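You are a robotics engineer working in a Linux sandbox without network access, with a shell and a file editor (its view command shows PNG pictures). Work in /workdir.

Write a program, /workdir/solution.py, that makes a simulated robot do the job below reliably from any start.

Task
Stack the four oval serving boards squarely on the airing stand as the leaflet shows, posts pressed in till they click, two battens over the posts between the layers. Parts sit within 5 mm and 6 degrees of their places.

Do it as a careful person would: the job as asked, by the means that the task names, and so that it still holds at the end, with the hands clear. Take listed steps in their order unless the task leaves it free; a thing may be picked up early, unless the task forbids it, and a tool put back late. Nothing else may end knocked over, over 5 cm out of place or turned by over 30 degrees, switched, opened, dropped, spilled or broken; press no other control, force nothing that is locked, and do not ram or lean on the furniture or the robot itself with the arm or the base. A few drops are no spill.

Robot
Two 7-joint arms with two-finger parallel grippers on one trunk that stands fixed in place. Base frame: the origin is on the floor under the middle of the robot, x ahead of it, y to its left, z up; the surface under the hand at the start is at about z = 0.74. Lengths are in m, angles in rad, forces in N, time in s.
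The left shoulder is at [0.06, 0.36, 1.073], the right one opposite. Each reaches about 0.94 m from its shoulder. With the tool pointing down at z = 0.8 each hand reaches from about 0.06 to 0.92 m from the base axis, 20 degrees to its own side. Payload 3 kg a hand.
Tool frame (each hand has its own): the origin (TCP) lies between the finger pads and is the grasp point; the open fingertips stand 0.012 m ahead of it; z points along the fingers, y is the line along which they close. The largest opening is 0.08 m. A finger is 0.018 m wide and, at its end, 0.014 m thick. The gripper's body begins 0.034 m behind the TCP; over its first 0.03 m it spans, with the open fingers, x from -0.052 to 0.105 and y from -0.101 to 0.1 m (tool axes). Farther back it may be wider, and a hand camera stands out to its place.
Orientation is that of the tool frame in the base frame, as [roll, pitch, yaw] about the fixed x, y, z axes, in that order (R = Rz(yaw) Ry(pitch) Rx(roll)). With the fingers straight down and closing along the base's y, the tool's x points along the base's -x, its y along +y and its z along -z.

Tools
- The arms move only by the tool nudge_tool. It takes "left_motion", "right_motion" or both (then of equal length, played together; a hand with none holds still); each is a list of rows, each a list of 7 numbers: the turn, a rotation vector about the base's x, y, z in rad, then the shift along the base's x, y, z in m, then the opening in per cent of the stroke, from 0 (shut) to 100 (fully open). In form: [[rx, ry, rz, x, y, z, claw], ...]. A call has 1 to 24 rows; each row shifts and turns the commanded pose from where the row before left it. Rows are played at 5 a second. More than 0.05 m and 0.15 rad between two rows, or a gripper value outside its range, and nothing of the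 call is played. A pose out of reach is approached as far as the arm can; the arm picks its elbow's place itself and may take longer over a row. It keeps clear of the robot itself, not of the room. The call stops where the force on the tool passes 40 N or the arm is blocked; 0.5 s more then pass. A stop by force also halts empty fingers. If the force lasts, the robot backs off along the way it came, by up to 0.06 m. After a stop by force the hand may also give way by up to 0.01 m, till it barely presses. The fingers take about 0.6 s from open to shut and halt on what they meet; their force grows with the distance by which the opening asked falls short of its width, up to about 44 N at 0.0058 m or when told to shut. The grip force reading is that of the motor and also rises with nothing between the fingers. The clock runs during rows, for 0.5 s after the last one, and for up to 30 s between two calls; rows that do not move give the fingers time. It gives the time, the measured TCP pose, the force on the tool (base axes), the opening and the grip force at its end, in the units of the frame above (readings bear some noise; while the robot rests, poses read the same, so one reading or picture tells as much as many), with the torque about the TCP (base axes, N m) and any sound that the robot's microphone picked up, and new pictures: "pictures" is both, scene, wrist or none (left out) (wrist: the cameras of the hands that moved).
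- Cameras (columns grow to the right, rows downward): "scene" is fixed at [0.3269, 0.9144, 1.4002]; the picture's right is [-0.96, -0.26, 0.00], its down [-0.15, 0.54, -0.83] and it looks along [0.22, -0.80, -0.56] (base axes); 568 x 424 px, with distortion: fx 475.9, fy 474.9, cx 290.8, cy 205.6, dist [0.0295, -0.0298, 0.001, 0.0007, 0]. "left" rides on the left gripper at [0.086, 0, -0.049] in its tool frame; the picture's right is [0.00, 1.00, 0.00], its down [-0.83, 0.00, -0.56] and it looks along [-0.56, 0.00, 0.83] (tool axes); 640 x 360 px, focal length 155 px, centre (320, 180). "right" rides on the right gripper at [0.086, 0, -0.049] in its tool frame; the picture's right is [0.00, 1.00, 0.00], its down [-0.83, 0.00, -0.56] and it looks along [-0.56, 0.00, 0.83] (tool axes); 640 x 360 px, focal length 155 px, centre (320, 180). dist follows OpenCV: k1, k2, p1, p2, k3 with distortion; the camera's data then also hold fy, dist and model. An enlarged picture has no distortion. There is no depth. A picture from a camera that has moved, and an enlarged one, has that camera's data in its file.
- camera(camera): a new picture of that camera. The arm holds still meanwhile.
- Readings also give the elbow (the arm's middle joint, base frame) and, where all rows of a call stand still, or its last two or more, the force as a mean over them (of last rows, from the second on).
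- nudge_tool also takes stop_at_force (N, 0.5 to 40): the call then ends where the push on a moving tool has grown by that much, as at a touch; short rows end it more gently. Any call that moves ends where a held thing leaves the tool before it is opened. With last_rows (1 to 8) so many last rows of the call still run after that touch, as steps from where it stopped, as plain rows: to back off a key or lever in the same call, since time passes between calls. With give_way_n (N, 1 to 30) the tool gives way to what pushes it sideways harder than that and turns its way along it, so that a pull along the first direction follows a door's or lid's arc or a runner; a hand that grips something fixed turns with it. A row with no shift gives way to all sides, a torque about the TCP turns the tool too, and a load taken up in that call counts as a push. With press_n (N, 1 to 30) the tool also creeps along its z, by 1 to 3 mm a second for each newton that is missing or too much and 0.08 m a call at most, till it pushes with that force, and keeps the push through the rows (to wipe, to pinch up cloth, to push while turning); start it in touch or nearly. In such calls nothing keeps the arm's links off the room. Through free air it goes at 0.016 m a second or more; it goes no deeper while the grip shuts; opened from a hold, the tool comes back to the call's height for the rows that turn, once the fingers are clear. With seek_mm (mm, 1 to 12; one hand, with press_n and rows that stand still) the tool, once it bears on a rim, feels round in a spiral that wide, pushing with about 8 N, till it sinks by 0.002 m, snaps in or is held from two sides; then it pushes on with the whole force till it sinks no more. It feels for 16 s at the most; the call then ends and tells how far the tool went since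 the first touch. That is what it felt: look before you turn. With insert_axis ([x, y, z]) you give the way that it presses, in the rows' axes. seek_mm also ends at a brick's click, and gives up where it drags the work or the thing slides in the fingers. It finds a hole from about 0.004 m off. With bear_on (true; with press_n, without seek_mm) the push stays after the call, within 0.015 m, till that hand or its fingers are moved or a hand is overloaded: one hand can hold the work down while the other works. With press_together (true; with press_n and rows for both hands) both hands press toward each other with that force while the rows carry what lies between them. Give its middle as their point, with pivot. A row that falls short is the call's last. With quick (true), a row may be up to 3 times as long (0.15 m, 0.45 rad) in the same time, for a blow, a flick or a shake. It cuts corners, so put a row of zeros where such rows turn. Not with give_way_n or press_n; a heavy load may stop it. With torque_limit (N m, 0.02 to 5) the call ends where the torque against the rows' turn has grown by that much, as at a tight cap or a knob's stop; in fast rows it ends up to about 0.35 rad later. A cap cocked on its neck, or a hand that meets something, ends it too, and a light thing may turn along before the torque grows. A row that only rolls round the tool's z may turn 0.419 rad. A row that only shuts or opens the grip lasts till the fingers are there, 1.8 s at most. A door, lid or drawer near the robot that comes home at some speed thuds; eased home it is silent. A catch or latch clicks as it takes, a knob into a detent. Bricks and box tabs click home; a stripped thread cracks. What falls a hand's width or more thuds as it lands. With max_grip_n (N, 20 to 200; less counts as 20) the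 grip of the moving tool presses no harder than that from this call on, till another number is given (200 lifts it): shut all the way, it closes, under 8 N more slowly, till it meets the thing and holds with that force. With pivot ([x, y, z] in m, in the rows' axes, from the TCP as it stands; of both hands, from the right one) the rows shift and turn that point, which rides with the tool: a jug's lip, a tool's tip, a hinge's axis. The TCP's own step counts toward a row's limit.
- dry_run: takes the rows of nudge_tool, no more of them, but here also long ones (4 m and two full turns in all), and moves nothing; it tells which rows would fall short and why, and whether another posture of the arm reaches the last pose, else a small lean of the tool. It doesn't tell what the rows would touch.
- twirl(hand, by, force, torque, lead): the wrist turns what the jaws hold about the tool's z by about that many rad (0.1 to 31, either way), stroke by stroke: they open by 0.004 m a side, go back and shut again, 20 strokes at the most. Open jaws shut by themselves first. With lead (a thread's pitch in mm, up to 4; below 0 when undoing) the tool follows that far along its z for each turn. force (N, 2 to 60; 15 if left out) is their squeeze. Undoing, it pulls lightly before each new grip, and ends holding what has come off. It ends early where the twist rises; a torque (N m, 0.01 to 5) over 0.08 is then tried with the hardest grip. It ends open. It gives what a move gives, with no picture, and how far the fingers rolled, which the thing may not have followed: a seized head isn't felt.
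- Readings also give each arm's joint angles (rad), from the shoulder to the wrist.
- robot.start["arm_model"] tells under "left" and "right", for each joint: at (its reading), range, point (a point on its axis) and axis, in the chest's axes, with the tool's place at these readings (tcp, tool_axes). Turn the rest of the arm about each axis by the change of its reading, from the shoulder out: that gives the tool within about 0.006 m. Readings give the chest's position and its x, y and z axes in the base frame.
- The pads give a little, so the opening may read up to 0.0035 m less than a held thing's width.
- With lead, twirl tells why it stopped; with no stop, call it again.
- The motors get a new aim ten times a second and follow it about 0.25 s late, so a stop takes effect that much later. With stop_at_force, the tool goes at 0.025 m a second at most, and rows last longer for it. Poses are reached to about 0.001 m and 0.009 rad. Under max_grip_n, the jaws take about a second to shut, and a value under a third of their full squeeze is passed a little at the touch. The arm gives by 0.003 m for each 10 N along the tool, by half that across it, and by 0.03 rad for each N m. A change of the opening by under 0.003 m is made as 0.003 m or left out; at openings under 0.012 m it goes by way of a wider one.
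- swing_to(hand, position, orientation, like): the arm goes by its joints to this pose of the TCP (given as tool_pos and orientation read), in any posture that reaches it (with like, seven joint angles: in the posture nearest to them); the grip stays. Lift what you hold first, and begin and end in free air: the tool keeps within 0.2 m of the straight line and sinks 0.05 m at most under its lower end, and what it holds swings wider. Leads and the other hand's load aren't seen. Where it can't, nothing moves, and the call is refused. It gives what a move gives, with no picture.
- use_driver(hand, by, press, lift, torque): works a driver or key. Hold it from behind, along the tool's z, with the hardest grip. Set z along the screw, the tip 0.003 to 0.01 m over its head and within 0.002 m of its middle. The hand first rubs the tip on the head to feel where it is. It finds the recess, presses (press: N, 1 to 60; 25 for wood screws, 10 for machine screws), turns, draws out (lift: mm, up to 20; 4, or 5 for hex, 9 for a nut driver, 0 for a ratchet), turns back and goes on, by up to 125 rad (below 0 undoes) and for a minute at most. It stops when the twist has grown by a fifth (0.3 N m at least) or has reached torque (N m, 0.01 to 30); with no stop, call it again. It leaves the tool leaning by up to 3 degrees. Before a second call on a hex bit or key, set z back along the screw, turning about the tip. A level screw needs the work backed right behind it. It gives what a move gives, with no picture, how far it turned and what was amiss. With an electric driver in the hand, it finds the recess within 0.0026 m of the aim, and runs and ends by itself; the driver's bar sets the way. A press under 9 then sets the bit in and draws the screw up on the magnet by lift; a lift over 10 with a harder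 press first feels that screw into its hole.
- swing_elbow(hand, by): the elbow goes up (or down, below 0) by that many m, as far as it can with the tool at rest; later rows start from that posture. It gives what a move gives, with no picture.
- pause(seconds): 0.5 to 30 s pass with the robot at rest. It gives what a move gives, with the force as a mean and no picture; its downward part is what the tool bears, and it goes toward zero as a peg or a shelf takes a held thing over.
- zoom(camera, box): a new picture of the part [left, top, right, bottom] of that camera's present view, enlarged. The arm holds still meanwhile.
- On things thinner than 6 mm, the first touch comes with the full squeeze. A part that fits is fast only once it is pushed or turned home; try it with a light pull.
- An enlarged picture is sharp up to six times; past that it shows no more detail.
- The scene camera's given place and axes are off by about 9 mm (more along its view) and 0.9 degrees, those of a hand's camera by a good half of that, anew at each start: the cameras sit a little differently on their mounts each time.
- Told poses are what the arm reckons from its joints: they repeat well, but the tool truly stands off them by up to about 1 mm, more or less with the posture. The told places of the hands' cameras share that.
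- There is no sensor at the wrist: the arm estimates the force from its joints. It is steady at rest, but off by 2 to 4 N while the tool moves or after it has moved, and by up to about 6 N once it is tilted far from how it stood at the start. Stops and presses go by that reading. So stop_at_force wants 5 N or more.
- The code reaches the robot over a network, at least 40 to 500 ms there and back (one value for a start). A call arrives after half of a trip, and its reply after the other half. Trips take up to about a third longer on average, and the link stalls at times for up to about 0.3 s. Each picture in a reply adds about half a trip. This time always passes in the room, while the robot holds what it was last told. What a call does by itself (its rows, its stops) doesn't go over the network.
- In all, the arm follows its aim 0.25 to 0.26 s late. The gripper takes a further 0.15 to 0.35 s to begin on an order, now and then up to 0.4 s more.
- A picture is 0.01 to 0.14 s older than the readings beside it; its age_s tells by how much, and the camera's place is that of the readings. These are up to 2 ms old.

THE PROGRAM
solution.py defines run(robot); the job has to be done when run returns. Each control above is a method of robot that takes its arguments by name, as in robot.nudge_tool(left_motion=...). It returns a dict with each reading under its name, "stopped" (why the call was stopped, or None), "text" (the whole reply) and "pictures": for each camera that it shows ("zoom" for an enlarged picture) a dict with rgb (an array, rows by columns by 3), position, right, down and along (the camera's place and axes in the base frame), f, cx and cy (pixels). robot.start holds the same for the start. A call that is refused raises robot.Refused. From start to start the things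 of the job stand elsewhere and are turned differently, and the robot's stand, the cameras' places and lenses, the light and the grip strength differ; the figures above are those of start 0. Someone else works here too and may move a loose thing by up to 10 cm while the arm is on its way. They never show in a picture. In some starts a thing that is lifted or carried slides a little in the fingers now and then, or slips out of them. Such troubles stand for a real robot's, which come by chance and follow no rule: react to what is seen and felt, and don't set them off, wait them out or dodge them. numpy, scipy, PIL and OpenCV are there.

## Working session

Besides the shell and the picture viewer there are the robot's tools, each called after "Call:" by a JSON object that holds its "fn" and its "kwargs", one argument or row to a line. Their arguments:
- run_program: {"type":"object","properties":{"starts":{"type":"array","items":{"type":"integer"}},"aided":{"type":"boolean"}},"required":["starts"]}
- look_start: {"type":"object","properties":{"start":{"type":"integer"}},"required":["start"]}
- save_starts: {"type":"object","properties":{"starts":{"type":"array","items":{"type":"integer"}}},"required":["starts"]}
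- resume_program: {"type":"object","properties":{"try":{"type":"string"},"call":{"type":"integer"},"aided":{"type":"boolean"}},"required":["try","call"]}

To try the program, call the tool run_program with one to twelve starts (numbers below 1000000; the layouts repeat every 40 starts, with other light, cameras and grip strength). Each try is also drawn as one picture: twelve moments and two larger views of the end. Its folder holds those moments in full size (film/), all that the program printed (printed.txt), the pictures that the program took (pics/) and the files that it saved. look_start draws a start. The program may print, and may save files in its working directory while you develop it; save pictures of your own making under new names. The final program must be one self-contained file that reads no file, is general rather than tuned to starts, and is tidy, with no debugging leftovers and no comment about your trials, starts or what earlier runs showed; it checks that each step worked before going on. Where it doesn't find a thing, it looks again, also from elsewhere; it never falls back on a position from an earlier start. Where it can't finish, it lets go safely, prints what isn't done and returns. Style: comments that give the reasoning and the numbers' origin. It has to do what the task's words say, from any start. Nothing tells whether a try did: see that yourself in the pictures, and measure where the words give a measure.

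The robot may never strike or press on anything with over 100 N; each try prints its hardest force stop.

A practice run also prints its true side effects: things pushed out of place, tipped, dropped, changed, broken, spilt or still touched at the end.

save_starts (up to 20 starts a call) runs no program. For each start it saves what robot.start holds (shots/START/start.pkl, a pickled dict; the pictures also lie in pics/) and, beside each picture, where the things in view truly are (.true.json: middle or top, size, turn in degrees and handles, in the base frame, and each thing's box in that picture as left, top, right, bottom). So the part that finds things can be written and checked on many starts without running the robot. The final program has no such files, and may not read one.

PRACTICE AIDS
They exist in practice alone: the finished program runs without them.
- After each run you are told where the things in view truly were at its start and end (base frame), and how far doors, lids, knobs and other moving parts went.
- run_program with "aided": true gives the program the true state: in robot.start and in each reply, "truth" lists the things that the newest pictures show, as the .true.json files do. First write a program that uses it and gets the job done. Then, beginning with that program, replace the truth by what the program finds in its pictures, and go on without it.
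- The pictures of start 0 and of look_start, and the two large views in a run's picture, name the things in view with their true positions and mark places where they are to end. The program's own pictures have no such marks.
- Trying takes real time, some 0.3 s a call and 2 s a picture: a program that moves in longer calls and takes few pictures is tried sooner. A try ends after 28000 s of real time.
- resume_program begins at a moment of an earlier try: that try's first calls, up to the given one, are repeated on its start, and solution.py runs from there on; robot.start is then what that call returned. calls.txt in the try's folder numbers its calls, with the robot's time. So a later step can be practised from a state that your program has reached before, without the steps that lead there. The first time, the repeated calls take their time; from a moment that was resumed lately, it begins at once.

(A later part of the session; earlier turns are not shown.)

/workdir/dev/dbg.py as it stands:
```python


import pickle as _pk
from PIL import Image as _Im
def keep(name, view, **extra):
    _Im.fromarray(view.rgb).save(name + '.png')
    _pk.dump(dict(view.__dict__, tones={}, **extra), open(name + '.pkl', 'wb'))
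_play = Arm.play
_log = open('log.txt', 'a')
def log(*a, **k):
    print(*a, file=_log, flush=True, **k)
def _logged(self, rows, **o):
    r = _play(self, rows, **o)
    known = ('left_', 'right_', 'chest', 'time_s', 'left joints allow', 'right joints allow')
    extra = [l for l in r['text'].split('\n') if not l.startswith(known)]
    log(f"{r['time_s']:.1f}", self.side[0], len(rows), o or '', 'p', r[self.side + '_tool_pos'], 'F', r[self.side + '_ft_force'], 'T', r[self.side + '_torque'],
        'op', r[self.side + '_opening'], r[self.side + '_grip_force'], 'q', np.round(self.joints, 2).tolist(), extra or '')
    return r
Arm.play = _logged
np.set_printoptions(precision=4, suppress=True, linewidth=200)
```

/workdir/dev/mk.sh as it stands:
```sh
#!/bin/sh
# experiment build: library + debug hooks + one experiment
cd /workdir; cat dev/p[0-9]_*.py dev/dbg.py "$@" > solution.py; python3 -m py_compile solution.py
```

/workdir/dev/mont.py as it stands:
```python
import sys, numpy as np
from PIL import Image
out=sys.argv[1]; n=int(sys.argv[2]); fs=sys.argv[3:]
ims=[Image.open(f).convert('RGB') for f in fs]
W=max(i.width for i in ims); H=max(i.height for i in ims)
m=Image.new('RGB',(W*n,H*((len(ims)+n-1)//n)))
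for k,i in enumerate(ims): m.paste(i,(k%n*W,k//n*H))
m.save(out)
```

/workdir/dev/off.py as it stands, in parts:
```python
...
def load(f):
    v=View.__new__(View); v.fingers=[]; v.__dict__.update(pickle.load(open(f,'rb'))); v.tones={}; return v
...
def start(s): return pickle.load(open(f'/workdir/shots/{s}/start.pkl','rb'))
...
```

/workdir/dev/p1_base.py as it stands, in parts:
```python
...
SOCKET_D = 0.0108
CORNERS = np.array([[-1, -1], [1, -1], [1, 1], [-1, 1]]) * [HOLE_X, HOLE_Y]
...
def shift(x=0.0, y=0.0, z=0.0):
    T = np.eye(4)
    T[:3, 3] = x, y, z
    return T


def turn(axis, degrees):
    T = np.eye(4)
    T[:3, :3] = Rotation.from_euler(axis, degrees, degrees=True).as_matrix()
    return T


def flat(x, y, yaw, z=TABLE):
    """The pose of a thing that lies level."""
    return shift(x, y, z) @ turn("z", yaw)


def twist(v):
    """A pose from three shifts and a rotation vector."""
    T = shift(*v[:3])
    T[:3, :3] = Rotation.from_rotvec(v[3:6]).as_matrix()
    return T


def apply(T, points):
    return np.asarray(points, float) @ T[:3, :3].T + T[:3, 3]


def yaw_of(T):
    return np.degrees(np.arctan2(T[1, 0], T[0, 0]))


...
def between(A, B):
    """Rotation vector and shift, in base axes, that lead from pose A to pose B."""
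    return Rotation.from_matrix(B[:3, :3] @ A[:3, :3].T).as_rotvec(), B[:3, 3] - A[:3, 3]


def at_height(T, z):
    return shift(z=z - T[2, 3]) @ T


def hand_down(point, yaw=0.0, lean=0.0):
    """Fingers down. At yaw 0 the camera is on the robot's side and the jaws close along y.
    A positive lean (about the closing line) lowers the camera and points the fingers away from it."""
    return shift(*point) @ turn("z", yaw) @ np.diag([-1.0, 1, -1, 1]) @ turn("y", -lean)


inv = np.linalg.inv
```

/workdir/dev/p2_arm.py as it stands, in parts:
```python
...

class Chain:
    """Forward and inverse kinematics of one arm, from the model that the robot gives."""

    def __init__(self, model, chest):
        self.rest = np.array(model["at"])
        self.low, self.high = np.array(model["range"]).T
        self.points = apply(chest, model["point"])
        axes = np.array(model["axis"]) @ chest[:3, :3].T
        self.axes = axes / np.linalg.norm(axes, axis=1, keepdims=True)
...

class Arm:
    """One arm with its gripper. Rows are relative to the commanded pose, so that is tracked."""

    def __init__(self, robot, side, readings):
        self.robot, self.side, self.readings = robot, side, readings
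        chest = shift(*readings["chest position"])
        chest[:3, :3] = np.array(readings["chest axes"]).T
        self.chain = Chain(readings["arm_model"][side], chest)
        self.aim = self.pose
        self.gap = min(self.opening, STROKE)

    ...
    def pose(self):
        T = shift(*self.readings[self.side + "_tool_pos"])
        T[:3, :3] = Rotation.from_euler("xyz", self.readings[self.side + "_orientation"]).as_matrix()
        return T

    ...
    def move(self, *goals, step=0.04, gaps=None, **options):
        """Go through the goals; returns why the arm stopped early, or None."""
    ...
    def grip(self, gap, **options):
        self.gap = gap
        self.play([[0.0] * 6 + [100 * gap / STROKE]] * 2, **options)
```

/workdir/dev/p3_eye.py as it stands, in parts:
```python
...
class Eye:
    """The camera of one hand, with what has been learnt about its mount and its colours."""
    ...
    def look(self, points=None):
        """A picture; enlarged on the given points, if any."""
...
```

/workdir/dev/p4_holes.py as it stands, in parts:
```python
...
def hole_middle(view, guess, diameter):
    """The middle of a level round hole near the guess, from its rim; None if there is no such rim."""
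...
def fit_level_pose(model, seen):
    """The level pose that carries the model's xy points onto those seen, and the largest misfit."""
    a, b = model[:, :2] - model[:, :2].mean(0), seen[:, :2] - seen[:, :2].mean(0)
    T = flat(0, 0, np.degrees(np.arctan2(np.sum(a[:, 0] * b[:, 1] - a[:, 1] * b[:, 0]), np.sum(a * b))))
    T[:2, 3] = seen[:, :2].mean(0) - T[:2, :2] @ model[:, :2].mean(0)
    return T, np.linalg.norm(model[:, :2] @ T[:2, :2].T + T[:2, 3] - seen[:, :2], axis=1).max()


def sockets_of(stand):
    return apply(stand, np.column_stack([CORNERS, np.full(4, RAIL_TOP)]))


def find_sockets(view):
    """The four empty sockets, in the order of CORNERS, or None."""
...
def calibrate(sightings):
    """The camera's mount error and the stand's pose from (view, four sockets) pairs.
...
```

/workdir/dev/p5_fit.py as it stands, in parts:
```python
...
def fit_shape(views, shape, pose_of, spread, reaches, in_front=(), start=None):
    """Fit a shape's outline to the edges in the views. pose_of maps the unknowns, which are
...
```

View /tmp/a.png

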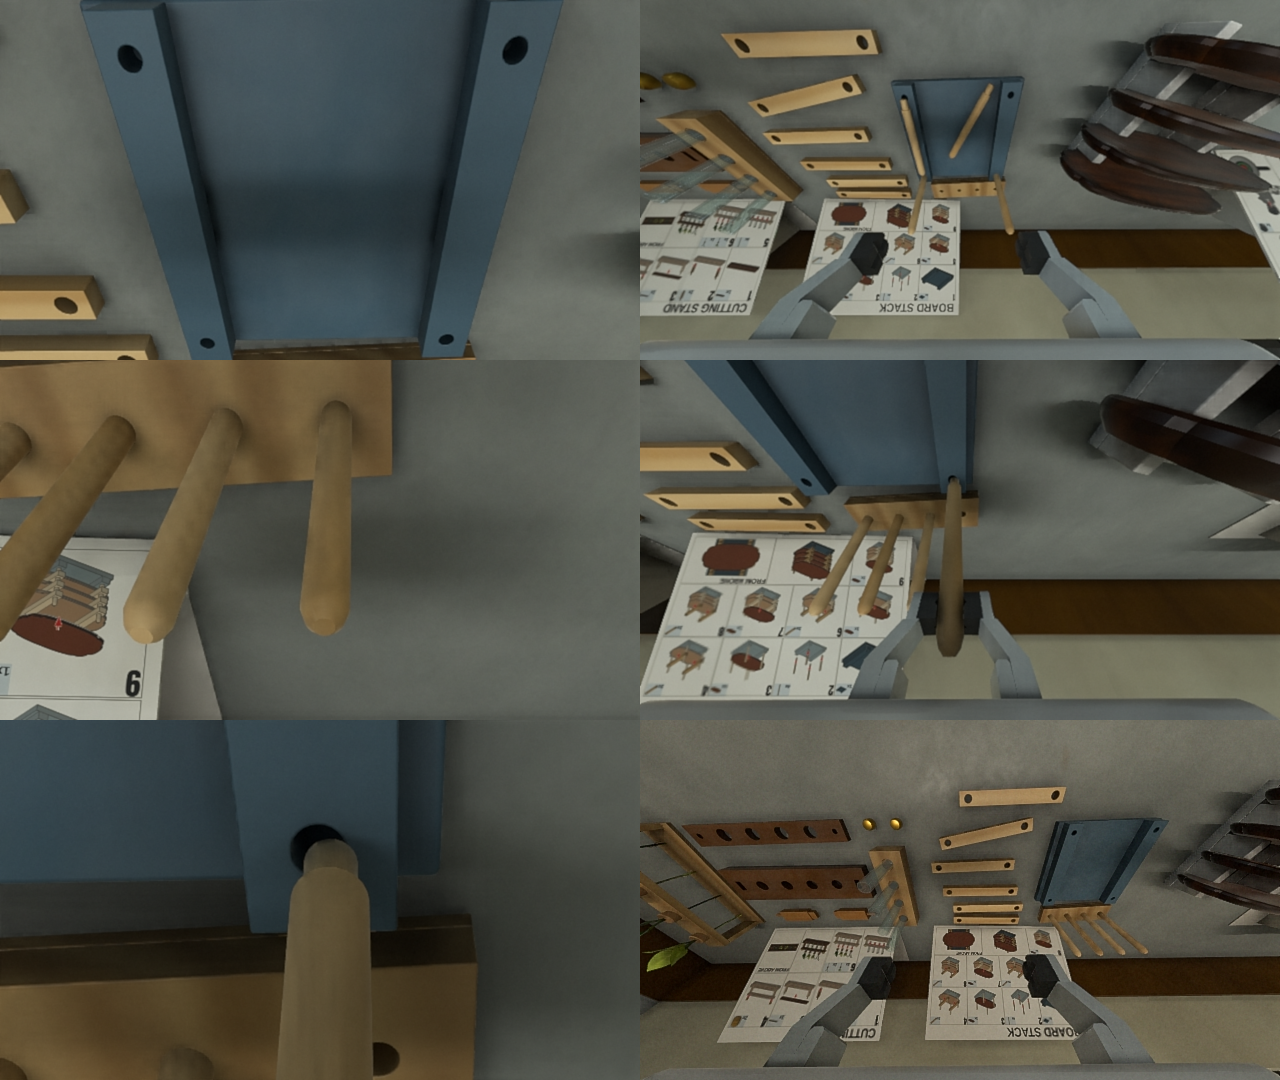

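```bash
cd /workdir
cat > dev/e4.py <<'EOF'
def viewpoint(eye, target, yaw, lean, distance, above=15):
    T = hand_down([0,0,0], yaw, lean); C = T @ eye.mount @ turn('x', above)
    return shift(*(np.array(target) - C[:3,3] - distance*C[:3,2])) @ T
def around(p, r, z0=0, z1=0):
    return np.array(p)+box((-r,r),(-r,r),(z0,z1))
def bring(arm, local, target, tol=0.00015):
    for _ in range(4):
        miss = target - apply(arm.pose, local)
        log('      miss', miss*1000)
        if np.linalg.norm(miss[:2]) < tol and abs(miss[2]) < 0.0006: return
        arm.move(shift(*miss) @ arm.aim)
def run(robot):
    R=dict(robot.start); L=Arm(robot,'left',R); Rt=Arm(robot,'right',R)
    eye=Eye(L,R['pictures']['left'])
    def go(a,*T,**k):
        s=a.move(*T,**k); w,d=between(T[-1],a.pose); log('   err',d*1000,np.degrees(w),s); return s
    go(Rt,hand_down([.45,-.4,1.1]))
    go(L,at_height(L.aim,1.08),hand_down([.6,.13,1.08],0,10))
    v=eye.look(); keep('first',v); four=find_sockets(v); log(four)
    c=four.mean(0); S=[]
    for i,(yaw,lean,d) in enumerate([(0,10,.27),(80,0,.27),(80,30,.3),(-80,0,.27),(-80,30,.3),(0,30,.3)]):
        go(L,viewpoint(eye,c,yaw,lean,d))
        v=eye.look(apply(shift(*c),(four-c)*1.2)); f=find_sockets(v); log(f is not None)
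        if f is not None: S.append((v,f))
    m,P,res=calibrate(S); eye.mount_error=m
    log(m,P,res*1000,sep='\n')
    stand,mis=fit_level_pose(CORNERS,P); log(stand,yaw_of(stand),mis)
    log(robot.dry_run(left_motion=[[0,0,0,.1,0,0,100],[0,0,0,.5,0,0,100]]))
    log(robot.dry_run(left_motion=[[0,0,0,.01,0,0,100],[0,0,1,0,0,0,100]]))
    posts=sorted([t['centre'] for t in robot.start['truth'] if t['name']=='corner post'],key=lambda p:-p[1])
    for i,y in enumerate((-.1,.1)):
        go(L,hand_down([.72,np.mean(posts,0)[1]+y,1.02],0,25)); keep(f'hold{i}',eye.look())
    holes=sockets_of(stand)
    for k,(p,h) in enumerate(zip(posts,holes[[3,2,0,1]])):
        lean=15
        G=hand_down([p[0],p[1],.888],0,lean)
        go(L,shift(z=.1)@G,shift(z=.05)@G,gaps=[.05,.03])
        keep(f'pre{k}',eye.look(around([p[0],p[1],0],.02,.75,.92)))
        go(L,G,step=.015)
        L.grip(0)
        held=inv(L.pose)@shift(p[0],p[1],.747)
        go(L,shift(z=.03)@G,step=.01)
        go(L,shift(z=.19)@G)
        yaw=np.degrees(np.arctan2(h[1]-.36,h[0]-.06))
        over=lambda d,z: flat(h[0],h[1],yaw,h[2]+z)@shift(x=d)@inv(held)
        go(L,at_height(over(.012,0),1.08),over(.012,.04)); go(L,over(.012,.005),step=.012)
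        full=eye.look(); v=eye.look(around(h,.016,0,.02)); keep(f'ov{k}',v,tool=L.pose,hole=h,held=held); keep(f'ow{k}',full)
        hole=hole_middle(v,h,SOCKET_D); log('hole',(hole-h)*1000); h=hole
        mid=shift(z=.141)
        pose_of=lambda q: L.pose@held@mid@twist([*q,0])@inv(mid)
        q,share=fit_shape([full,v],POST_SHAPE,pose_of,[.002,.001,.001,.01,.02],[.004,.002,.001])
        log('post',q*1000,share); held=inv(L.pose)@pose_of(q)
        go(L,over(0,.003),step=.01)
        for attempt in range(5):
            bring(L,held[:3,3],h+[0,0,.002])
            s=go(L,shift(z=-.009)@L.aim,step=.002,stop_at_force=6)
            tip=apply(L.pose,held[:3,3]); log('tip',(tip-h)*1000)
            if tip[2]<h[2]-.004: break
            v=eye.look(around(h,.016,0,.02)); keep(f'on{k}_{attempt}',v,tool=L.pose,hole=h,held=held)
            base=at_height(L.pose@held,h[2])
            q,share=fit_shape([v],POST_SHAPE,lambda q:shift(q[0],q[1])@base,[.002,.002],[.002,.001])
            held=inv(L.pose)@shift(q[0],q[1])@base; log('contact',q*1000,share,(apply(L.pose,held[:3,3])-h)*1000)
            go(L,shift(z=.003)@L.aim)
        print(k,'attempts',attempt+1)
        s=go(L,shift(z=-.018)@L.aim,step=.002,stop_at_force=28)
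        log('tip',(apply(L.pose,held[:3,3])-h)*1000)
        L.grip(.04); go(L,shift(z=.1)@L.aim)
    L.grip(.08)
    go(L,viewpoint(eye,c,0,10,.33)); keep('all',eye.look())
    log('STATE',m.tolist(),stand.tolist())
EOF
sh dev/mk.sh dev/e4.py
```

```text
(no output)
```

Call:
{"fn": "run_program", "kwargs": {
  "starts": [0],
  "aided": true
}}

```text
start 0: the program ran to its end; ended at 122 s after 100 calls; force stops 0; side effects: none; picture: runs/009_start0/film.png
truly, at the start (base frame, m): airing stand middle [0.617, 0.043, 0.761], turned -89.0 degrees; oval serving board middle [0.496, 0.423, 0.832], turned -101.0 degrees; spacer batten middle [0.468, -0.18, 0.75], turned -179.0 degrees; spacer batten middle [0.538, -0.227, 0.75], turned -169.0 degrees; oval serving board middle [0.553, 0.411, 0.832], turned -101.0 degrees; spacer batten middle [0.613, -0.253, 0.75], turned -178.0 degrees; spacer batten middle [0.688, -0.23, 0.75], turned 180.0 degrees; oval serving board middle [0.61, 0.4, 0.832], turned -101.0 degrees; spacer batten middle [0.747, -0.203, 0.75], turned -180.0 degrees; spacer batten middle [0.796, -0.204, 0.75], turned 179.0 degrees; oval serving board middle [0.667, 0.388, 0.832], turned -101.0 degrees; corner post middle [0.77, 0.142, 0.826], turned 93.0 degrees; corner post middle [0.773, 0.092, 0.826], turned 93.0 degrees; corner post middle [0.775, 0.042, 0.826], turned 93.0 degrees; corner post middle [0.778, -0.008, 0.826], turned 93.0 degrees; glass tube middle [0.595, -0.455, 0.818], turned 90.0 degrees
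truly, at the end (base frame, m): airing stand middle [0.617, 0.043, 0.761], turned -89.0 degrees; oval serving board middle [0.496, 0.423, 0.832], turned -101.0 degrees; spacer batten middle [0.468, -0.18, 0.75], turned -179.0 degrees; spacer batten middle [0.538, -0.227, 0.75], turned -169.0 degrees; oval serving board middle [0.553, 0.411, 0.832], turned -101.0 degrees; spacer batten middle [0.613, -0.253, 0.75], turned -178.0 degrees; spacer batten middle [0.688, -0.23, 0.75], turned 180.0 degrees; oval serving board middle [0.61, 0.4, 0.832], turned -101.0 degrees; spacer batten middle [0.747, -0.203, 0.75], turned -180.0 degrees; spacer batten middle [0.796, -0.204, 0.75], turned 179.0 degrees; oval serving board middle [0.667, 0.388, 0.832], turned -101.0 degrees; corner post middle [0.702, 0.13, 0.847], turned 74.0 degrees; corner post middle [0.705, -0.04, 0.847], turned 62.0 degrees; corner post middle [0.529, 0.127, 0.847], turned 68.0 degrees; corner post middle [0.532, -0.043, 0.847], turned 53.0 degrees; glass tube middle [0.595, -0.455, 0.818], turned 90.0 degrees
0 attempts 1
1 attempts 1
2 attempts 1
3 attempts 1
```

```bash
cd /workdir && cut -c1-330 runs/009_start0/log.txt | sed -n '30,140p'; tail -1 runs/009_start0/log.txt
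```

```text
 [ 0.7039 -0.0398]
 [ 0.7009  0.1305]]
[[ 0.0716 -0.1913 -0.1214 -0.1274 -0.1779 -0.2222 -0.0249 -0.3113]
 [-0.2988 -0.0459 -0.2157 -0.2471 -0.1285 -0.2914 -0.1466 -0.1159]
 [-0.0171  0.6976  0.0878  0.2047  0.2962  0.1774  0.2325  0.6332]
 [ 0.2703 -0.372   0.3923 -0.2957  0.4627 -0.3407  0.2486 -0.2733]
 [-0.0315  0.0011  0.0723  0.5652 -0.2376  0.7885 -0.3118  0.2118]
 [ 0.0055 -0.0894 -0.2153 -0.0998 -0.2149 -0.1115  0.0021 -0.1445]]
[[ 0.0188  0.9998  0.      0.6158]
 [-0.9998  0.0188  0.      0.0437]
 [ 0.      0.      1.      0.74  ]
 [ 0.      0.      0.      1.    ]] -88.92396695884342 0.0002592316227220708
{'stopped': None, 'text': 'left hand would fall short: row 2 (row 2: the arm is stretched; short by 0.193 m and 0.0 rad; no clear posture reaches the last pose from here)', 'left hand would fall short': 'row 2 (row 2: the arm is stretched; short by 0.193 m and 0.0 rad; no clear posture reaches the last pose from here)', 'truth':
{'stopped': None, 'text': 'every row is in reach', 'every row is in reach': '', 'truth': [{'name': 'airing stand', 'centre': [0.617, 0.043, 0.761], 'size': [0.22, 0.21, 0.042], 'yaw': -89.0, 'tilt': 0, 'foot_top_z': [0.74, 0.782]}, {'name': 'oval serving board', 'centre': [0.496, 0.423, 0.832], 'size': [0.32, 0.154, 0.018], 'yaw
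23.0 l 7  p [0.7201, -0.0335, 1.0196] F [-1.2, -0.6, 1.0] T [0.1, 0.17, 0.06] op 0.0801 0.1 q [0.49, 0.57, 0.1, 1.51, -0.42, 0.74, 0.83] 
   err [ 0.1 -0.5 -0.4] [ 0.1869  0.1908 -0.0046] None
24.9 l 5  p [0.7205, 0.1673, 1.0202] F [0.8, -0.4, 1.0] T [0.05, 0.17, 0.04] op 0.0801 0.2 q [0.21, 0.3, 0.08, 1.94, -0.31, 0.5, 0.53] 
   err [0.5 0.3 0.2] [ 0.0825 -0.2102 -0.0525] None
26.5 l 4  p [0.7695, 0.1413, 0.9381] F [0.7, 0.1, 1.0] T [0.14, 0.19, 0.07] op 0.0296 0.0 q [0.21, 0.62, 0.11, 1.6, -0.22, 0.68, 0.45] 
   err [-0.5 -0.7  0.1] [-0.0881 -0.1261 -0.0004] None
28.1 l 4  p [0.7699, 0.1409, 0.8893] F [0.1, -1.2, 0.8] T [0.16, 0.21, 0.14] op 0.0296 0.0 q [0.22, 0.7, 0.1, 1.6, -0.24, 0.6, 0.47] 
   err [-0.1 -1.1  1.3] [-0.0882 -0.126  -0.115 ] None
29.5 l 2  p [0.7698, 0.1417, 0.8882] F [0.2, -1.7, 1.3] T [0.17, 0.22, 0.11] op 0.0139 43.6 q [0.22, 0.7, 0.1, 1.61, -0.24, 0.6, 0.47] 
30.9 l 4  p [0.7696, 0.1414, 0.9175] F [0.1, -1.9, 0.1] T [0.32, 0.16, 0.04] op 0.0139 44.1 q [0.22, 0.65, 0.1, 1.6, -0.23, 0.65, 0.46] 
   err [-0.4 -0.6 -0.5] [-0.0881 -0.0114 -0.1149] None
32.5 l 5  p [0.7697, 0.1416, 1.0779] F [-0.3, -1.3, -0.8] T [0.11, 0.1, 0.07] op 0.0139 44.8 q [0.21, 0.48, 0.13, 1.46, -0.17, 0.96, 0.4] 
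   err [-0.3 -0.4 -0.1] [-0.0881 -0.0114 -0.1149] None
34.2 l 6  p [0.7113, 0.1254, 0.9636] F [0.6, -1.8, 0.7] T [0.28, 0.31, -0.01] op 0.0139 44.6 q [0.16, 0.44, 0.2, 1.84, -0.14, 0.61, 0.09] 
   err [-0.3766 -0.6794  0.4   ] [0.1235 0.0165 0.1556] None
35.4 l 3  p [0.7114, 0.1253, 0.9278] F [0.1, -1.7, 0.6] T [0.34, 0.24, 0.31] op 0.0139 43.9 q [0.17, 0.5, 0.19, 1.85, -0.16, 0.55, 0.1] 
   err [-0.2766 -0.7794 -0.4   ] [0.1428 0.0705 0.2128] None
hole [ 0.0231 -0.5082  0.    ]
post [ -2.1894  -0.5811   0.1405   0.5743 -10.6302] 0.6
36.7 l 1  p [0.7028, 0.1295, 0.9267] F [0.6, -1.5, -0.8] T [0.43, 0.15, 0.04] op 0.0139 44.4 q [0.16, 0.48, 0.19, 1.89, -0.15, 0.54, 0.1] 
   err [0.139  0.0714 0.6618] [-0.1562 -0.0433  0.1969] None
      miss [-0.2448  0.3196 -1.6598]
37.5 l 1  p [0.7025, 0.1293, 0.9243] F [0.2, -0.8, -0.5] T [0.19, 0.08, 0.16] op 0.0139 44.0 q [0.16, 0.48, 0.19, 1.89, -0.15, 0.53, 0.1] 
      miss [0.0552 0.5196 0.7402]
38.2 l 1  p [0.7025, 0.1291, 0.925] F [0.2, -0.9, -0.7] T [0.15, 0.1, 0.1] op 0.0139 43.9 q [0.16, 0.48, 0.19, 1.89, -0.15, 0.53, 0.1] 
      miss [0.0552 0.7196 0.0402]
39.0 l 1  p [0.7024, 0.1304, 0.925] F [0.6, -1.2, -0.7] T [0.18, 0.07, 0.07] op 0.0139 43.8 q [0.16, 0.48, 0.19, 1.89, -0.15, 0.53, 0.1] 
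      miss [ 0.1552 -0.5804  0.0402]
39.8 l 1  p [0.7023, 0.1303, 0.925] F [0.6, -1.2, -0.7] T [0.17, 0.07, 0.07] op 0.0139 44.1 q [0.16, 0.48, 0.19, 1.89, -0.15, 0.53, 0.1] 
41.3 l 5 {'stop_at_force': 6} p [0.7025, 0.1299, 0.9164] F [1.1, -0.1, 1.1] T [0.13, 0.17, 0.16] op 0.0139 43.8 q [0.16, 0.49, 0.19, 1.89, -0.15, 0.52, 0.1] 
   err [-0.1819 -0.5072  0.2008] [-0.1562 -0.0433  0.1969] None
tip [-0.0552  0.0804 -6.6402]
43.9 l 10 {'stop_at_force': 28} p [0.703, 0.1292, 0.9084] F [-4.5, 1.2, 18.2] T [0.28, 0.31, 0.13] op 0.0139 44.0 q [0.17, 0.51, 0.18, 1.89, -0.16, 0.5, 0.11] ['heard: snap']
   err [ 0.3181 -1.2072 10.2008] [-0.0383 -0.2072  0.1829] None
tip [  0.8479  -0.3283 -14.6447]
46.1 l 2  p [0.7022, 0.1293, 0.9082] F [0.3, -0.4, 1.1] T [0.2, 0.16, 0.04] op 0.0399 0.1 q [0.17, 0.5, 0.18, 1.9, -0.17, 0.49, 0.11] 
47.3 l 3  p [0.7028, 0.1297, 0.9983] F [0.5, -0.8, -0.3] T [0.07, 0.07, -0.02] op 0.0399 0.0 q [0.14, 0.37, 0.22, 1.85, -0.11, 0.68, 0.07] 
   err [ 0.1181 -0.7072  0.1008] [-0.2084 -0.0246  0.1825] None
49.0 l 5  p [0.7732, 0.0911, 0.9379] F [-0.4, -0.6, 0.2] T [0.2, 0.15, 0.11] op 0.0299 0.1 q [0.31, 0.69, 0.08, 1.48, -0.22, 0.74, 0.51] 
   err [ 0.2 -0.9 -0.1] [ 0.2542 -0.0117 -0.0231] None
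50.6 l 4  p [0.7728, 0.091, 0.888] F [-0.8, 0.0, 0.7] T [0.17, 0.11, 0.23] op 0.0299 0.1 q [0.32, 0.76, 0.06, 1.49, -0.23, 0.66, 0.53] 
   err [-0.2 -1.   0. ] [ 0.254  -0.1263 -0.0229] None
52.0 l 2  p [0.7728, 0.0911, 0.8879] F [-0.7, -0.1, 0.2] T [0.17, 0.1, 0.23] op 0.0139 43.8 q [0.32, 0.76, 0.06, 1.49, -0.23, 0.66, 0.53] 
53.4 l 4  p [0.7725, 0.0915, 0.9179] F [-0.4, -0.9, -0.7] T [0.13, 0.01, -0.04] op 0.0139 44.1 q [0.32, 0.71, 0.07, 1.49, -0.22, 0.7, 0.52] 
   err [-0.5 -0.5 -0.1] [ 0.2542 -0.0117 -0.0231] None
55.0 l 5  p [0.7726, 0.0912, 1.0778] F [-0.1, -1.2, -0.2] T [0.23, 0.13, 0.15] op 0.0139 44.1 q [0.31, 0.56, 0.09, 1.33, -0.18, 1.02, 0.46] 
   err [-0.4 -0.8 -0.2] [ 0.2543  0.1029 -0.0234] None
57.3 l 8  p [0.7132, -0.0474, 0.9624] F [-0.3, -1.9, -0.2] T [0.26, 0.06, 0.23] op 0.0139 43.7 q [0.38, 0.68, 0.22, 1.45, -0.2, 0.76, 0.12] 
   err [-0.2136 -0.7861 -0.5   ] [-0.1375 -0.117   0.2991] None
58.5 l 3  p [0.7133, -0.0477, 0.9278] F [0.3, -2.4, 0.3] T [0.29, 0.18, 0.18] op 0.0139 43.8 q [0.39, 0.73, 0.22, 1.46, -0.22, 0.71, 0.12] 
   err [-0.1136 -1.0861 -0.1   ] [-0.1077 -0.0678 -0.2166] None
hole [ 0.0483 -0.2995  0.    ]
post [-1.0461 -0.7254  0.171   4.2888  0.9828] 0.8403361344537815
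59.9 l 2  p [0.7046, -0.0413, 0.9257] F [0.4, -2.3, -0.2] T [0.35, 0.13, 0.14] op 0.0139 43.7 q [0.38, 0.7, 0.22, 1.53, -0.22, 0.68, 0.12] 
   err [ 0.0629 -0.7783 -0.0306] [ 0.1003 -0.1986 -0.2163] None
      miss [-0.5535  0.5306 -0.9693]
60.7 l 1  p [0.7042, -0.0402, 0.9239] F [0.0, -2.0, 0.0] T [0.37, 0.08, 0.26] op 0.0139 44.0 q [0.38, 0.7, 0.22, 1.53, -0.22, 0.67, 0.12] 
      miss [-0.1535 -0.5694  0.8307]
61.5 l 1  p [0.7035, -0.0416, 0.9253] F [0.1, -2.4, 0.2] T [0.43, 0.16, 0.16] op 0.0139 44.1 q [0.38, 0.69, 0.22, 1.53, -0.22, 0.67, 0.12] 
      miss [ 0.5465  0.8306 -0.5693]
62.2 l 1  p [0.7042, -0.0402, 0.9251] F [-0.2, -2.6, 0.0] T [0.37, 0.05, 0.17] op 0.0139 44.1 q [0.38, 0.69, 0.22, 1.53, -0.22, 0.67, 0.12] 
      miss [-0.1535 -0.5694 -0.3693]
63.0 l 1  p [0.7046, -0.0411, 0.924] F [-0.3, -1.9, 0.3] T [0.25, 0.04, 0.18] op 0.0139 44.0 q [0.38, 0.7, 0.22, 1.53, -0.22, 0.67, 0.12] 
64.6 l 5 {'stop_at_force': 6} p [0.7041, -0.0417, 0.9154] F [0.8, -1.6, 0.9] T [0.29, 0.14, 0.21] op 0.0139 43.6 q [0.38, 0.71, 0.21, 1.53, -0.22, 0.65, 0.13] 
   err [-0.1232 -1.4007 -0.2533] [ 0.1333 -0.3543 -0.1861] None
tip [ 0.4358 -0.8502 -7.33  ]
67.2 l 10 {'stop_at_force': 28} p [0.705, -0.0414, 0.908] F [-1.1, 1.1, 16.5] T [0.47, 0.31, 0.16] op 0.0139 44.2 q [0.38, 0.72, 0.21, 1.53, -0.22, 0.64, 0.12] ['heard: snap']
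   err [ 0.7768 -1.1007 10.3467] [ 0.0395 -0.2958 -0.2161] None
tip [  1.1919  -0.7802 -14.7315]
69.0 l 2  p [0.7051, -0.0413, 0.9079] F [0.0, -1.4, 0.8] T [0.35, 0.09, 0.17] op 0.0399 0.0 q [0.38, 0.72, 0.21, 1.53, -0.22, 0.64, 0.12] 
70.1 l 3  p [0.7047, -0.0405, 0.9963] F [0.5, -1.6, -0.5] T [0.28, 0.1, 0.07] op 0.0399 0.2 q [0.37, 0.6, 0.24, 1.49, -0.19, 0.8, 0.1] 
   err [ 0.4768 -0.2007 -1.3533] [ 0.1003 -0.1986 -0.2163] None
72.1 l 7  p [0.7752, 0.0415, 0.9386] F [-1.0, -1.9, 1.0] T [0.33, 0.1, 0.1] op 0.0299 0.1 q [0.4, 0.76, 0.04, 1.35, -0.2, 0.8, 0.55] 
   err [ 0.2 -0.5  0.6] [ 0.1988 -0.0117 -0.038 ] None
73.7 l 4  p [0.7752, 0.0414, 0.8881] F [-0.2, -1.0, 0.1] T [0.18, 0.14, 0.19] op 0.0299 0.0 q [0.41, 0.83, 0.04, 1.36, -0.21, 0.72, 0.57] 
   err [ 0.2 -0.6  0.1] [ 0.1988 -0.0117 -0.038 ] None
75.1 l 2  p [0.7752, 0.0414, 0.8881] F [-0.3, -1.1, 0.1] T [0.18, 0.12, 0.18] op 0.0139 43.8 q [0.41, 0.83, 0.04, 1.36, -0.21, 0.72, 0.57] 
76.4 l 4  p [0.7749, 0.0415, 0.9175] F [-1.2, -0.9, 0.2] T [0.16, -0.03, 0.09] op 0.0139 43.5 q [0.41, 0.79, 0.04, 1.36, -0.2, 0.77, 0.56] 
   err [-0.1 -0.5 -0.5] [ 0.199   0.1029 -0.0382] None
78.0 l 5  p [0.7752, 0.0418, 1.077] F [0.4, -1.3, -0.4] T [0.19, 0.18, 0.23] op 0.0139 43.8 q [0.4, 0.65, 0.06, 1.18, -0.17, 1.09, 0.5] 
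   err [ 0.2 -0.2 -1. ] [ 0.2543  0.1029 -0.0234] None
80.6 l 10  p [0.5384, 0.1209, 0.9631] F [-0.9, -0.1, 0.9] T [0.1, 0.13, 0.07] op 0.0139 43.7 q [0.32, 0.03, 0.15, 2.44, -0.02, 0.42, 0.02] 
   err [ 0.0462 -0.2193 -0.    ] [ 0.0478 -0.152   0.0888] None
81.8 l 3  p [0.5388, 0.121, 0.9279] F [-0.8, -1.0, 0.7] T [0.16, 0.02, 0.16] op 0.0139 43.6 q [0.32, 0.1, 0.14, 2.45, -0.06, 0.33, 0.05] 
   err [ 0.4462 -0.1193 -0.2   ] [ 0.0735 -0.1006  0.2033] None
hole [-0.0037 -0.074   0.    ]
post [-1.0342 -0.5281  0.1333  0.8757 -3.9606] 0.9152542372881356
83.2 l 2  p [0.529, 0.1258, 0.9257] F [-0.3, -1.2, 0.2] T [0.45, -0.03, 0.11] op 0.0139 43.4 q [0.32, 0.08, 0.14, 2.49, -0.05, 0.31, 0.04] 
   err [ 0.2307 -0.6063 -0.2619] [ 0.0177 -0.3262  0.2031] None
      miss [-1.0311  0.5652 -0.7345]
84.0 l 1  p [0.5278, 0.1267, 0.9249] F [-0.3, -1.3, 0.4] T [0.43, -0.01, 0.08] op 0.0139 44.0 q [0.32, 0.08, 0.14, 2.49, -0.05, 0.3, 0.04] 
      miss [ 0.1689 -0.3348  0.0655]
84.8 l 1  p [0.5277, 0.1265, 0.9248] F [-0.3, -1.2, 0.2] T [0.41, -0.01, 0.08] op 0.0139 44.0 q [0.32, 0.08, 0.14, 2.49, -0.05, 0.3, 0.04] 
      miss [ 0.3952 -0.1974  0.1649]
85.5 l 1  p [0.529, 0.1258, 0.9246] F [-0.2, -1.0, 0.8] T [0.28, 0.04, 0.05] op 0.0139 44.2 q [0.32, 0.09, 0.14, 2.49, -0.05, 0.31, 0.04] 
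      miss [-0.9048  0.5026  0.3649]
86.3 l 1  p [0.5277, 0.1265, 0.9256] F [-0.1, -1.3, 0.4] T [0.35, 0.08, 0.1] op 0.0139 44.0 q [0.32, 0.08, 0.14, 2.49, -0.05, 0.31, 0.04] 
STATE [0.004969694925022424, 0.0014921115634052467, 0.0033493672603099713, -0.0017880454694011222, 0.002248909510410062, 0.0013680208789981828] [[0.018779215476876, 0.9998236549842542, 0.0, 0.6157813684591827], [-0.9998236549842542, 0.018779215476876, 0.0, 0.04373415944772721], [0.0, 0.0, 1.0, 0.74], [0.0, 0.0, 0.0, 1.0]]
```

```bash
cd /workdir && python3 - <<'EOF'
import pickle,numpy as np
s=pickle.load(open('shots/0/start.pkl','rb'))
print(s['arm_model']['left']['range'])
print([k for k in s])
EOF
tail -4 runs/009_start0/calls.txt
python3 - <<'EOF'
import re
p='/workdir/dev/p2_arm.py'; s=open(p).read()
i=s.index('class Chain'); j=s.index('class Arm')
open('/workdir/dev/chain.py','w').write(s[i:j])
s=s[:i]+s[j:]
s=s.replace('''        chest = shift(*readings["chest position"])
        chest[:3, :3] = np.array(readings["chest axes"]).T
        self.chain = Chain(readings["arm_model"][side], chest)
''','')
open(p,'w').write(s)
p='/workdir/dev/off.py'; s=open(p).read()
s+="exec(open('/workdir/dev/chain.py').read())\n"
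open(p,'w').write(s)
EOF
cat > dev/x0.py <<'EOF'
def viewpoint(eye, target, yaw, lean, distance, above=15):
    T = hand_down([0,0,0], yaw, lean); C = T @ eye.mount @ turn('x', above)
    return shift(*(np.array(target) - C[:3,3] - distance*C[:3,2])) @ T
def around(p, r, z0=0, z1=0):
    return np.array(p)+box((-r,r),(-r,r),(z0,z1))
def go(a,*T,**k):
    s=a.move(*T,**k); w,d=between(T[-1],a.pose); log('   err',d*1000,np.degrees(w),s); return s
def scene(robot,name,box_=None):
    r=robot.zoom(camera='scene',box=box_)['pictures']['zoom'] if box_ else robot.camera(camera='scene')['pictures']['scene']
    _Im.fromarray(np.asarray(r['rgb'])).save(name+'.png')
def setup(robot):
    R=dict(robot.start); L=Arm(robot,'left',R); Rt=Arm(robot,'right',R)
    le=Eye(L,robot.camera(camera='left')['pictures']['left']); re=Eye(Rt,robot.camera(camera='right')['pictures']['right'])
    le.mount_error=np.array([0.00497,0.00149,0.00335,-0.00179,0.00225,0.00137])
    return R,L,Rt,le,re,flat(.6158,.0437,-88.92)
EOF
cat > dev/e5.py <<'EOF'
def run(robot):
    R,L,Rt,le,re,stand=setup(robot)
    b=[.496,.423,.832]; yaw=-101
    B=flat(b[0],b[1],yaw,b[2])@turn('x',90)       # y up, z toward the robot
    go(Rt,viewpoint(re,[.6,.04,.82],90,10,.33))
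    go(L,at_height(L.aim,1.1))
    for i,(x,y,yw,ln) in enumerate([(.62,.38,0,15),(.6,.38,79,0),(.6,.55,79,0)]):
        go(L,hand_down([x,y,1.1],yw,ln)); keep(f'rack{i}',le.look())
    G=hand_down(apply(B,[.03,.055,0]),yaw+180)
    go(L,at_height(G,1.1),at_height(G,.96),gaps=[.08,.034]); keep('pre',le.look())
    go(L,G,step=.015,stop_at_force=8); keep('at',le.look())
    L.grip(0); keep('held',le.look())
    held=inv(L.pose)@B
    go(L,shift(z=.08)@G,step=.015); go(L,at_height(G,1.1),step=.03); keep('up',le.look())
    def lay(theta,z): return stand@shift(0,.06,z)@turn('x',-theta)@shift(0,-.06,.009)
    goal=lay(22,.042); Gl=goal@inv(held)
    if (inv(stand)@Gl)[1,3]>0:
        goal=goal@turn('z',180); Gl=goal@inv(held); lay0=lay; lay=lambda t,z: lay0(t,z)@turn('z',180)
    log(Gl)
    p=[.55,.15,1.1]
    go(L,hand_down(p,yaw+90),hand_down(p,yaw),step=.03); keep('turned',le.look())
    go(L,at_height(Gl,1.05),step=.03); keep('flat',le.look()); keep('r0',re.look()); scene(robot,'s0')
    go(L,shift(z=.11)@Gl,step=.02)
    keep('r1',re.look())
    s=go(L,shift(z=.004)@Gl,step=.005,stop_at_force=7)
    keep('r2',re.look()); scene(robot,'s2',[150,100,400,287]); keep('l2',le.look())
EOF
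sh dev/mk.sh dev/x0.py dev/e5.py
```

```text
[[-2.86234, 2.86234], [-1.72788, 1.72788], [-2.86234, 2.86234], [0.10472, 3.03687], [-2.86234, 2.86234], [-0.57596, 3.12414], [-3.64774, 2.07694]]
['stopped', 'text', 'time_s', 'left_tool_pos', 'left_orientation', 'left_ft_force', 'left_torque', 'left_opening', 'left_grip_force', 'left_joint angles', 'left_elbow', 'right_tool_pos', 'right_orientation', 'right_ft_force', 'right_torque', 'right_opening', 'right_grip_force', 'right_joint angles', 'right_elbow', 'chest position', 'chest axes', 'pictures', 'arm_model']
97 118.7 s nudge_tool
98 120.1 s nudge_tool
99 121.9 s nudge_tool
100 121.9 s camera
```

Call:
{"fn": "resume_program", "kwargs": {
  "try": "009_start0",
  "call": 99,
  "aided": true
}}

```text
start 0: the program ran to its end; ended at 167 s after 32 calls; force stops 1, the hardest at 49 N; side effects: bs board0 is still touched; picture: runs/010_start0/film.png
truly, at the start (base frame, m): airing stand middle [0.617, 0.043, 0.761], turned -89.0 degrees; oval serving board middle [0.496, 0.423, 0.832], turned -101.0 degrees; spacer batten middle [0.468, -0.18, 0.75], turned -179.0 degrees; spacer batten middle [0.538, -0.227, 0.75], turned -169.0 degrees; oval serving board middle [0.553, 0.411, 0.832], turned -101.0 degrees; spacer batten middle [0.613, -0.253, 0.75], turned -178.0 degrees; spacer batten middle [0.688, -0.23, 0.75], turned 180.0 degrees; oval serving board middle [0.61, 0.4, 0.832], turned -101.0 degrees; spacer batten middle [0.747, -0.203, 0.75], turned -180.0 degrees; spacer batten middle [0.796, -0.204, 0.75], turned 179.0 degrees; oval serving board middle [0.667, 0.388, 0.832], turned -101.0 degrees; corner post middle [0.77, 0.142, 0.826], turned 93.0 degrees; corner post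 middle [0.773, 0.092, 0.826], turned 93.0 degrees; corner post middle [0.775, 0.042, 0.826], turned 93.0 degrees; corner post middle [0.778, -0.008, 0.826], turned 93.0 degrees; glass tube middle [0.595, -0.455, 0.818], turned 90.0 degrees
truly, at the end (base frame, m): airing stand middle [0.617, 0.043, 0.761], turned -89.0 degrees; oval serving board middle [0.63, 0.065, 0.821], turned 94.0 degrees; spacer batten middle [0.468, -0.18, 0.75], turned -179.0 degrees; spacer batten middle [0.538, -0.227, 0.75], turned -169.0 degrees; oval serving board middle [0.56, 0.409, 0.832], turned -99.0 degrees; spacer batten middle [0.613, -0.253, 0.75], turned -178.0 degrees; spacer batten middle [0.688, -0.23, 0.75], turned 180.0 degrees; oval serving board middle [0.618, 0.4, 0.832], turned -99.0 degrees; spacer batten middle [0.747, -0.203, 0.75], turned -180.0 degrees; spacer batten middle [0.796, -0.204, 0.75], turned 179.0 degrees; oval serving board middle [0.675, 0.391, 0.832], turned -99.0 degrees; corner post middle [0.702, 0.13, 0.847], turned 74.0 degrees; corner post middle [0.705, -0.04, 0.847], turned 62.0 degrees; corner post middle [0.529, 0.127, 0.847], turned 68.0 degrees; corner post middle [0.532, -0.043, 0.847], turned 53.0 degrees; post holder middle [0.774, 0.067, 0.751], turned -87.0 degrees
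```

```bash
cd /workdir && cut -c1-400 runs/010_start0/log.txt; cd runs/010_start0; python3 ../../dev/mont.py /tmp/a.png 3 rack0.png rack1.png rack2.png pre.png at.png up.png flat.png r0.png s0.png r1.png r2.png s2.png
```

```text
126.8 r 14  p [0.5952, -0.0584, 1.0775] F [1.2, 0.6, -1.0] T [0.12, 0.09, 0.06] op 0.0801 0.1 q [-0.5, 0.28, 1.04, 1.89, -0.08, 1.01, -0.97] ['stops so far: 1, the hardest at 49 N', 'stopped in row 14 (left hand): the force on the tool passed its limit at 49 N (the readings are from after the stop) (hand on the other arm); the commanded pose is now the measured one']
   err [ -5.3518 -30.1347   3.2716] [ 1.123   0.4074 -1.9945] stopped in row 14 (left hand): the force on the tool passed its limit at 49 N (the readings are from after the stop) (hand on the other arm); the commanded pose is now the measured one
127.7 l 2  p [0.5534, 0.055, 1.0929] F [-0.6, -0.5, 0.2] T [0.13, -0.02, 0.03] op 0.0799 0.0 q [0.4, 0.0, 0.16, 2.05, -0.06, 0.95, 0.65] ['stops so far: 1, the hardest at 49 N']
   err [ 8.  18.  -7.1] [-2.7167  1.583   2.492 ] None
130.1 l 9  p [0.6285, 0.3977, 1.0937] F [-0.6, -1.3, 0.0] T [0.1, 0.03, 0.04] op 0.0799 0.1 q [0.11, -0.06, -0.18, 2.15, 0.06, 0.83, -0.07] ['stops so far: 1, the hardest at 49 N']
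   err [ 8.5 17.7 -6.3] [-2.7398  1.7024  1.9325] None
133.3 l 12  p [0.6077, 0.3978, 1.0934] F [0.0, -1.0, -0.6] T [0.23, 0.09, 0.1] op 0.0799 0.1 q [0.06, -0.03, -0.14, 2.05, 0.04, 1.08, 1.34] ['stops so far: 1, the hardest at 49 N']
   err [ 7.7 17.8 -6.6] [-1.9677 -2.0277  2.9416] None
135.1 l 5  p [0.6076, 0.5677, 1.0937] F [0.2, -1.4, -1.1] T [0.19, 0.07, 0.02] op 0.0799 0.1 q [-0.1, 0.09, -0.29, 1.91, 0.08, 1.13, 1.01] ['stops so far: 1, the hardest at 49 N']
   err [ 7.6 17.7 -6.3] [-2.106  -2.1153  2.6019] None
137.7 l 9  p [0.4982, 0.4115, 0.9532] F [-0.5, -0.7, -0.2] T [0.22, -0.08, 0.21] op 0.0337 0.1 q [0.0, -0.14, -0.13, 2.58, 0.03, 0.67, 1.28] ['stops so far: 1, the hardest at 49 N']
   err [ 7.9243 17.9488 -6.8   ] [-1.8415 -1.9281  2.5941] None
141.4 l 5 {'stop_at_force': 8} p [0.4976, 0.4112, 0.88] F [-0.4, -0.7, 1.1] T [0.27, 0.19, 0.13] op 0.0337 0.1 q [0.01, 0.04, -0.13, 2.62, 0.09, 0.46, 1.23] ['stops so far: 1, the hardest at 49 N']
   err [ 7.3243 17.6488 -7.    ] [-1.8213 -1.8161  2.65  ] None
143.1 l 2  p [0.4963, 0.4111, 0.8799] F [-3.8, -1.2, 0.3] T [0.39, 0.51, -0.43] op 0.0182 44.2 q [0.01, 0.04, -0.13, 2.61, 0.08, 0.47, 1.22] ['stops so far: 1, the hardest at 49 N']
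145.1 l 6  p [0.4985, 0.4121, 0.9598] F [0.4, -0.2, -5.2] T [0.09, 0.15, 0.01] op 0.018 43.8 q [-0.0, -0.16, -0.13, 2.58, 0.02, 0.69, 1.28] ['stops so far: 1, the hardest at 49 N']
   err [ 8.2243 18.5488 -7.2   ] [-1.8222 -1.8152  2.5927] None
146.6 l 5  p [0.4981, 0.4116, 1.0929] F [-0.8, -1.5, -4.8] T [0.15, 0.05, -0.08] op 0.018 44.4 q [0.03, -0.36, -0.14, 2.4, -0.02, 1.07, 1.32] ['stops so far: 1, the hardest at 49 N']
   err [ 7.8243 18.0488 -7.1   ] [-1.8195 -1.8179  2.7645] None
[[-0.0545  0.3964  0.9164  0.578 ]
 [ 0.9983  0.0389  0.0425  0.0546]
 [-0.0188  0.9172 -0.3979  0.8284]
 [ 0.      0.      0.      1.    ]]
152.2 l 24  p [0.5584, 0.1684, 1.0931] F [0.0, -0.4, -4.6] T [0.36, 0.2, 0.04] op 0.018 44.2 q [0.37, -0.04, -0.01, 2.05, 0.03, 1.16, -0.31] ['stops so far: 1, the hardest at 49 N']
155.2 l 12  p [0.5579, 0.1686, 1.0929] F [-0.5, -0.3, -4.3] T [0.12, 0.07, -0.05] op 0.018 43.9 q [0.38, -0.03, -0.01, 2.04, -0.02, 1.18, -1.33] ['stops so far: 1, the hardest at 49 N']
   err [ 7.9 18.6 -7.1] [1.8659 2.1017 2.8488] None
158.8 l 14  p [0.5855, 0.0727, 1.0426] F [-0.7, -0.9, -3.8] T [0.08, 0.42, 0.32] op 0.018 44.1 q [0.3, 0.03, 0.27, 2.3, -1.89, 0.6, 0.74] ['stops so far: 1, the hardest at 49 N']
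   err [ 7.545  18.0873 -7.4   ] [-2.2225  2.7615  1.9393] None
161.4 l 6  p [0.5849, 0.0731, 0.9309] F [-2.4, 0.5, -2.6] T [0.1, 0.25, 0.25] op 0.018 43.9 q [0.38, 0.26, 0.23, 2.29, -2.13, 0.75, 1.04] ['stops so far: 1, the hardest at 49 N']
   err [ 6.945  18.4873 -7.4864] [-2.3061  2.2939  2.0682] None
166.3 l 22 {'stop_at_force': 7} p [0.5847, 0.0734, 0.842] F [-1.2, -0.7, -2.2] T [0.28, 0.5, 0.17] op 0.018 44.3 q [0.39, 0.48, 0.23, 2.24, -2.26, 0.88, 1.18] ['stops so far: 1, the hardest at 49 N', "stopped in row 21 (left hand): the force on the tool changed by as much as was asked; the commanded pose now lies on the row's line, as far along as the tool got"]
   err [ 6.745  18.7873  9.6136] [-2.1942  2.3002  2.1852] stopped in row 21 (left hand): the force on the tool changed by as much as was asked; the commanded pose now lies on the row's line, as far along as the tool got
```

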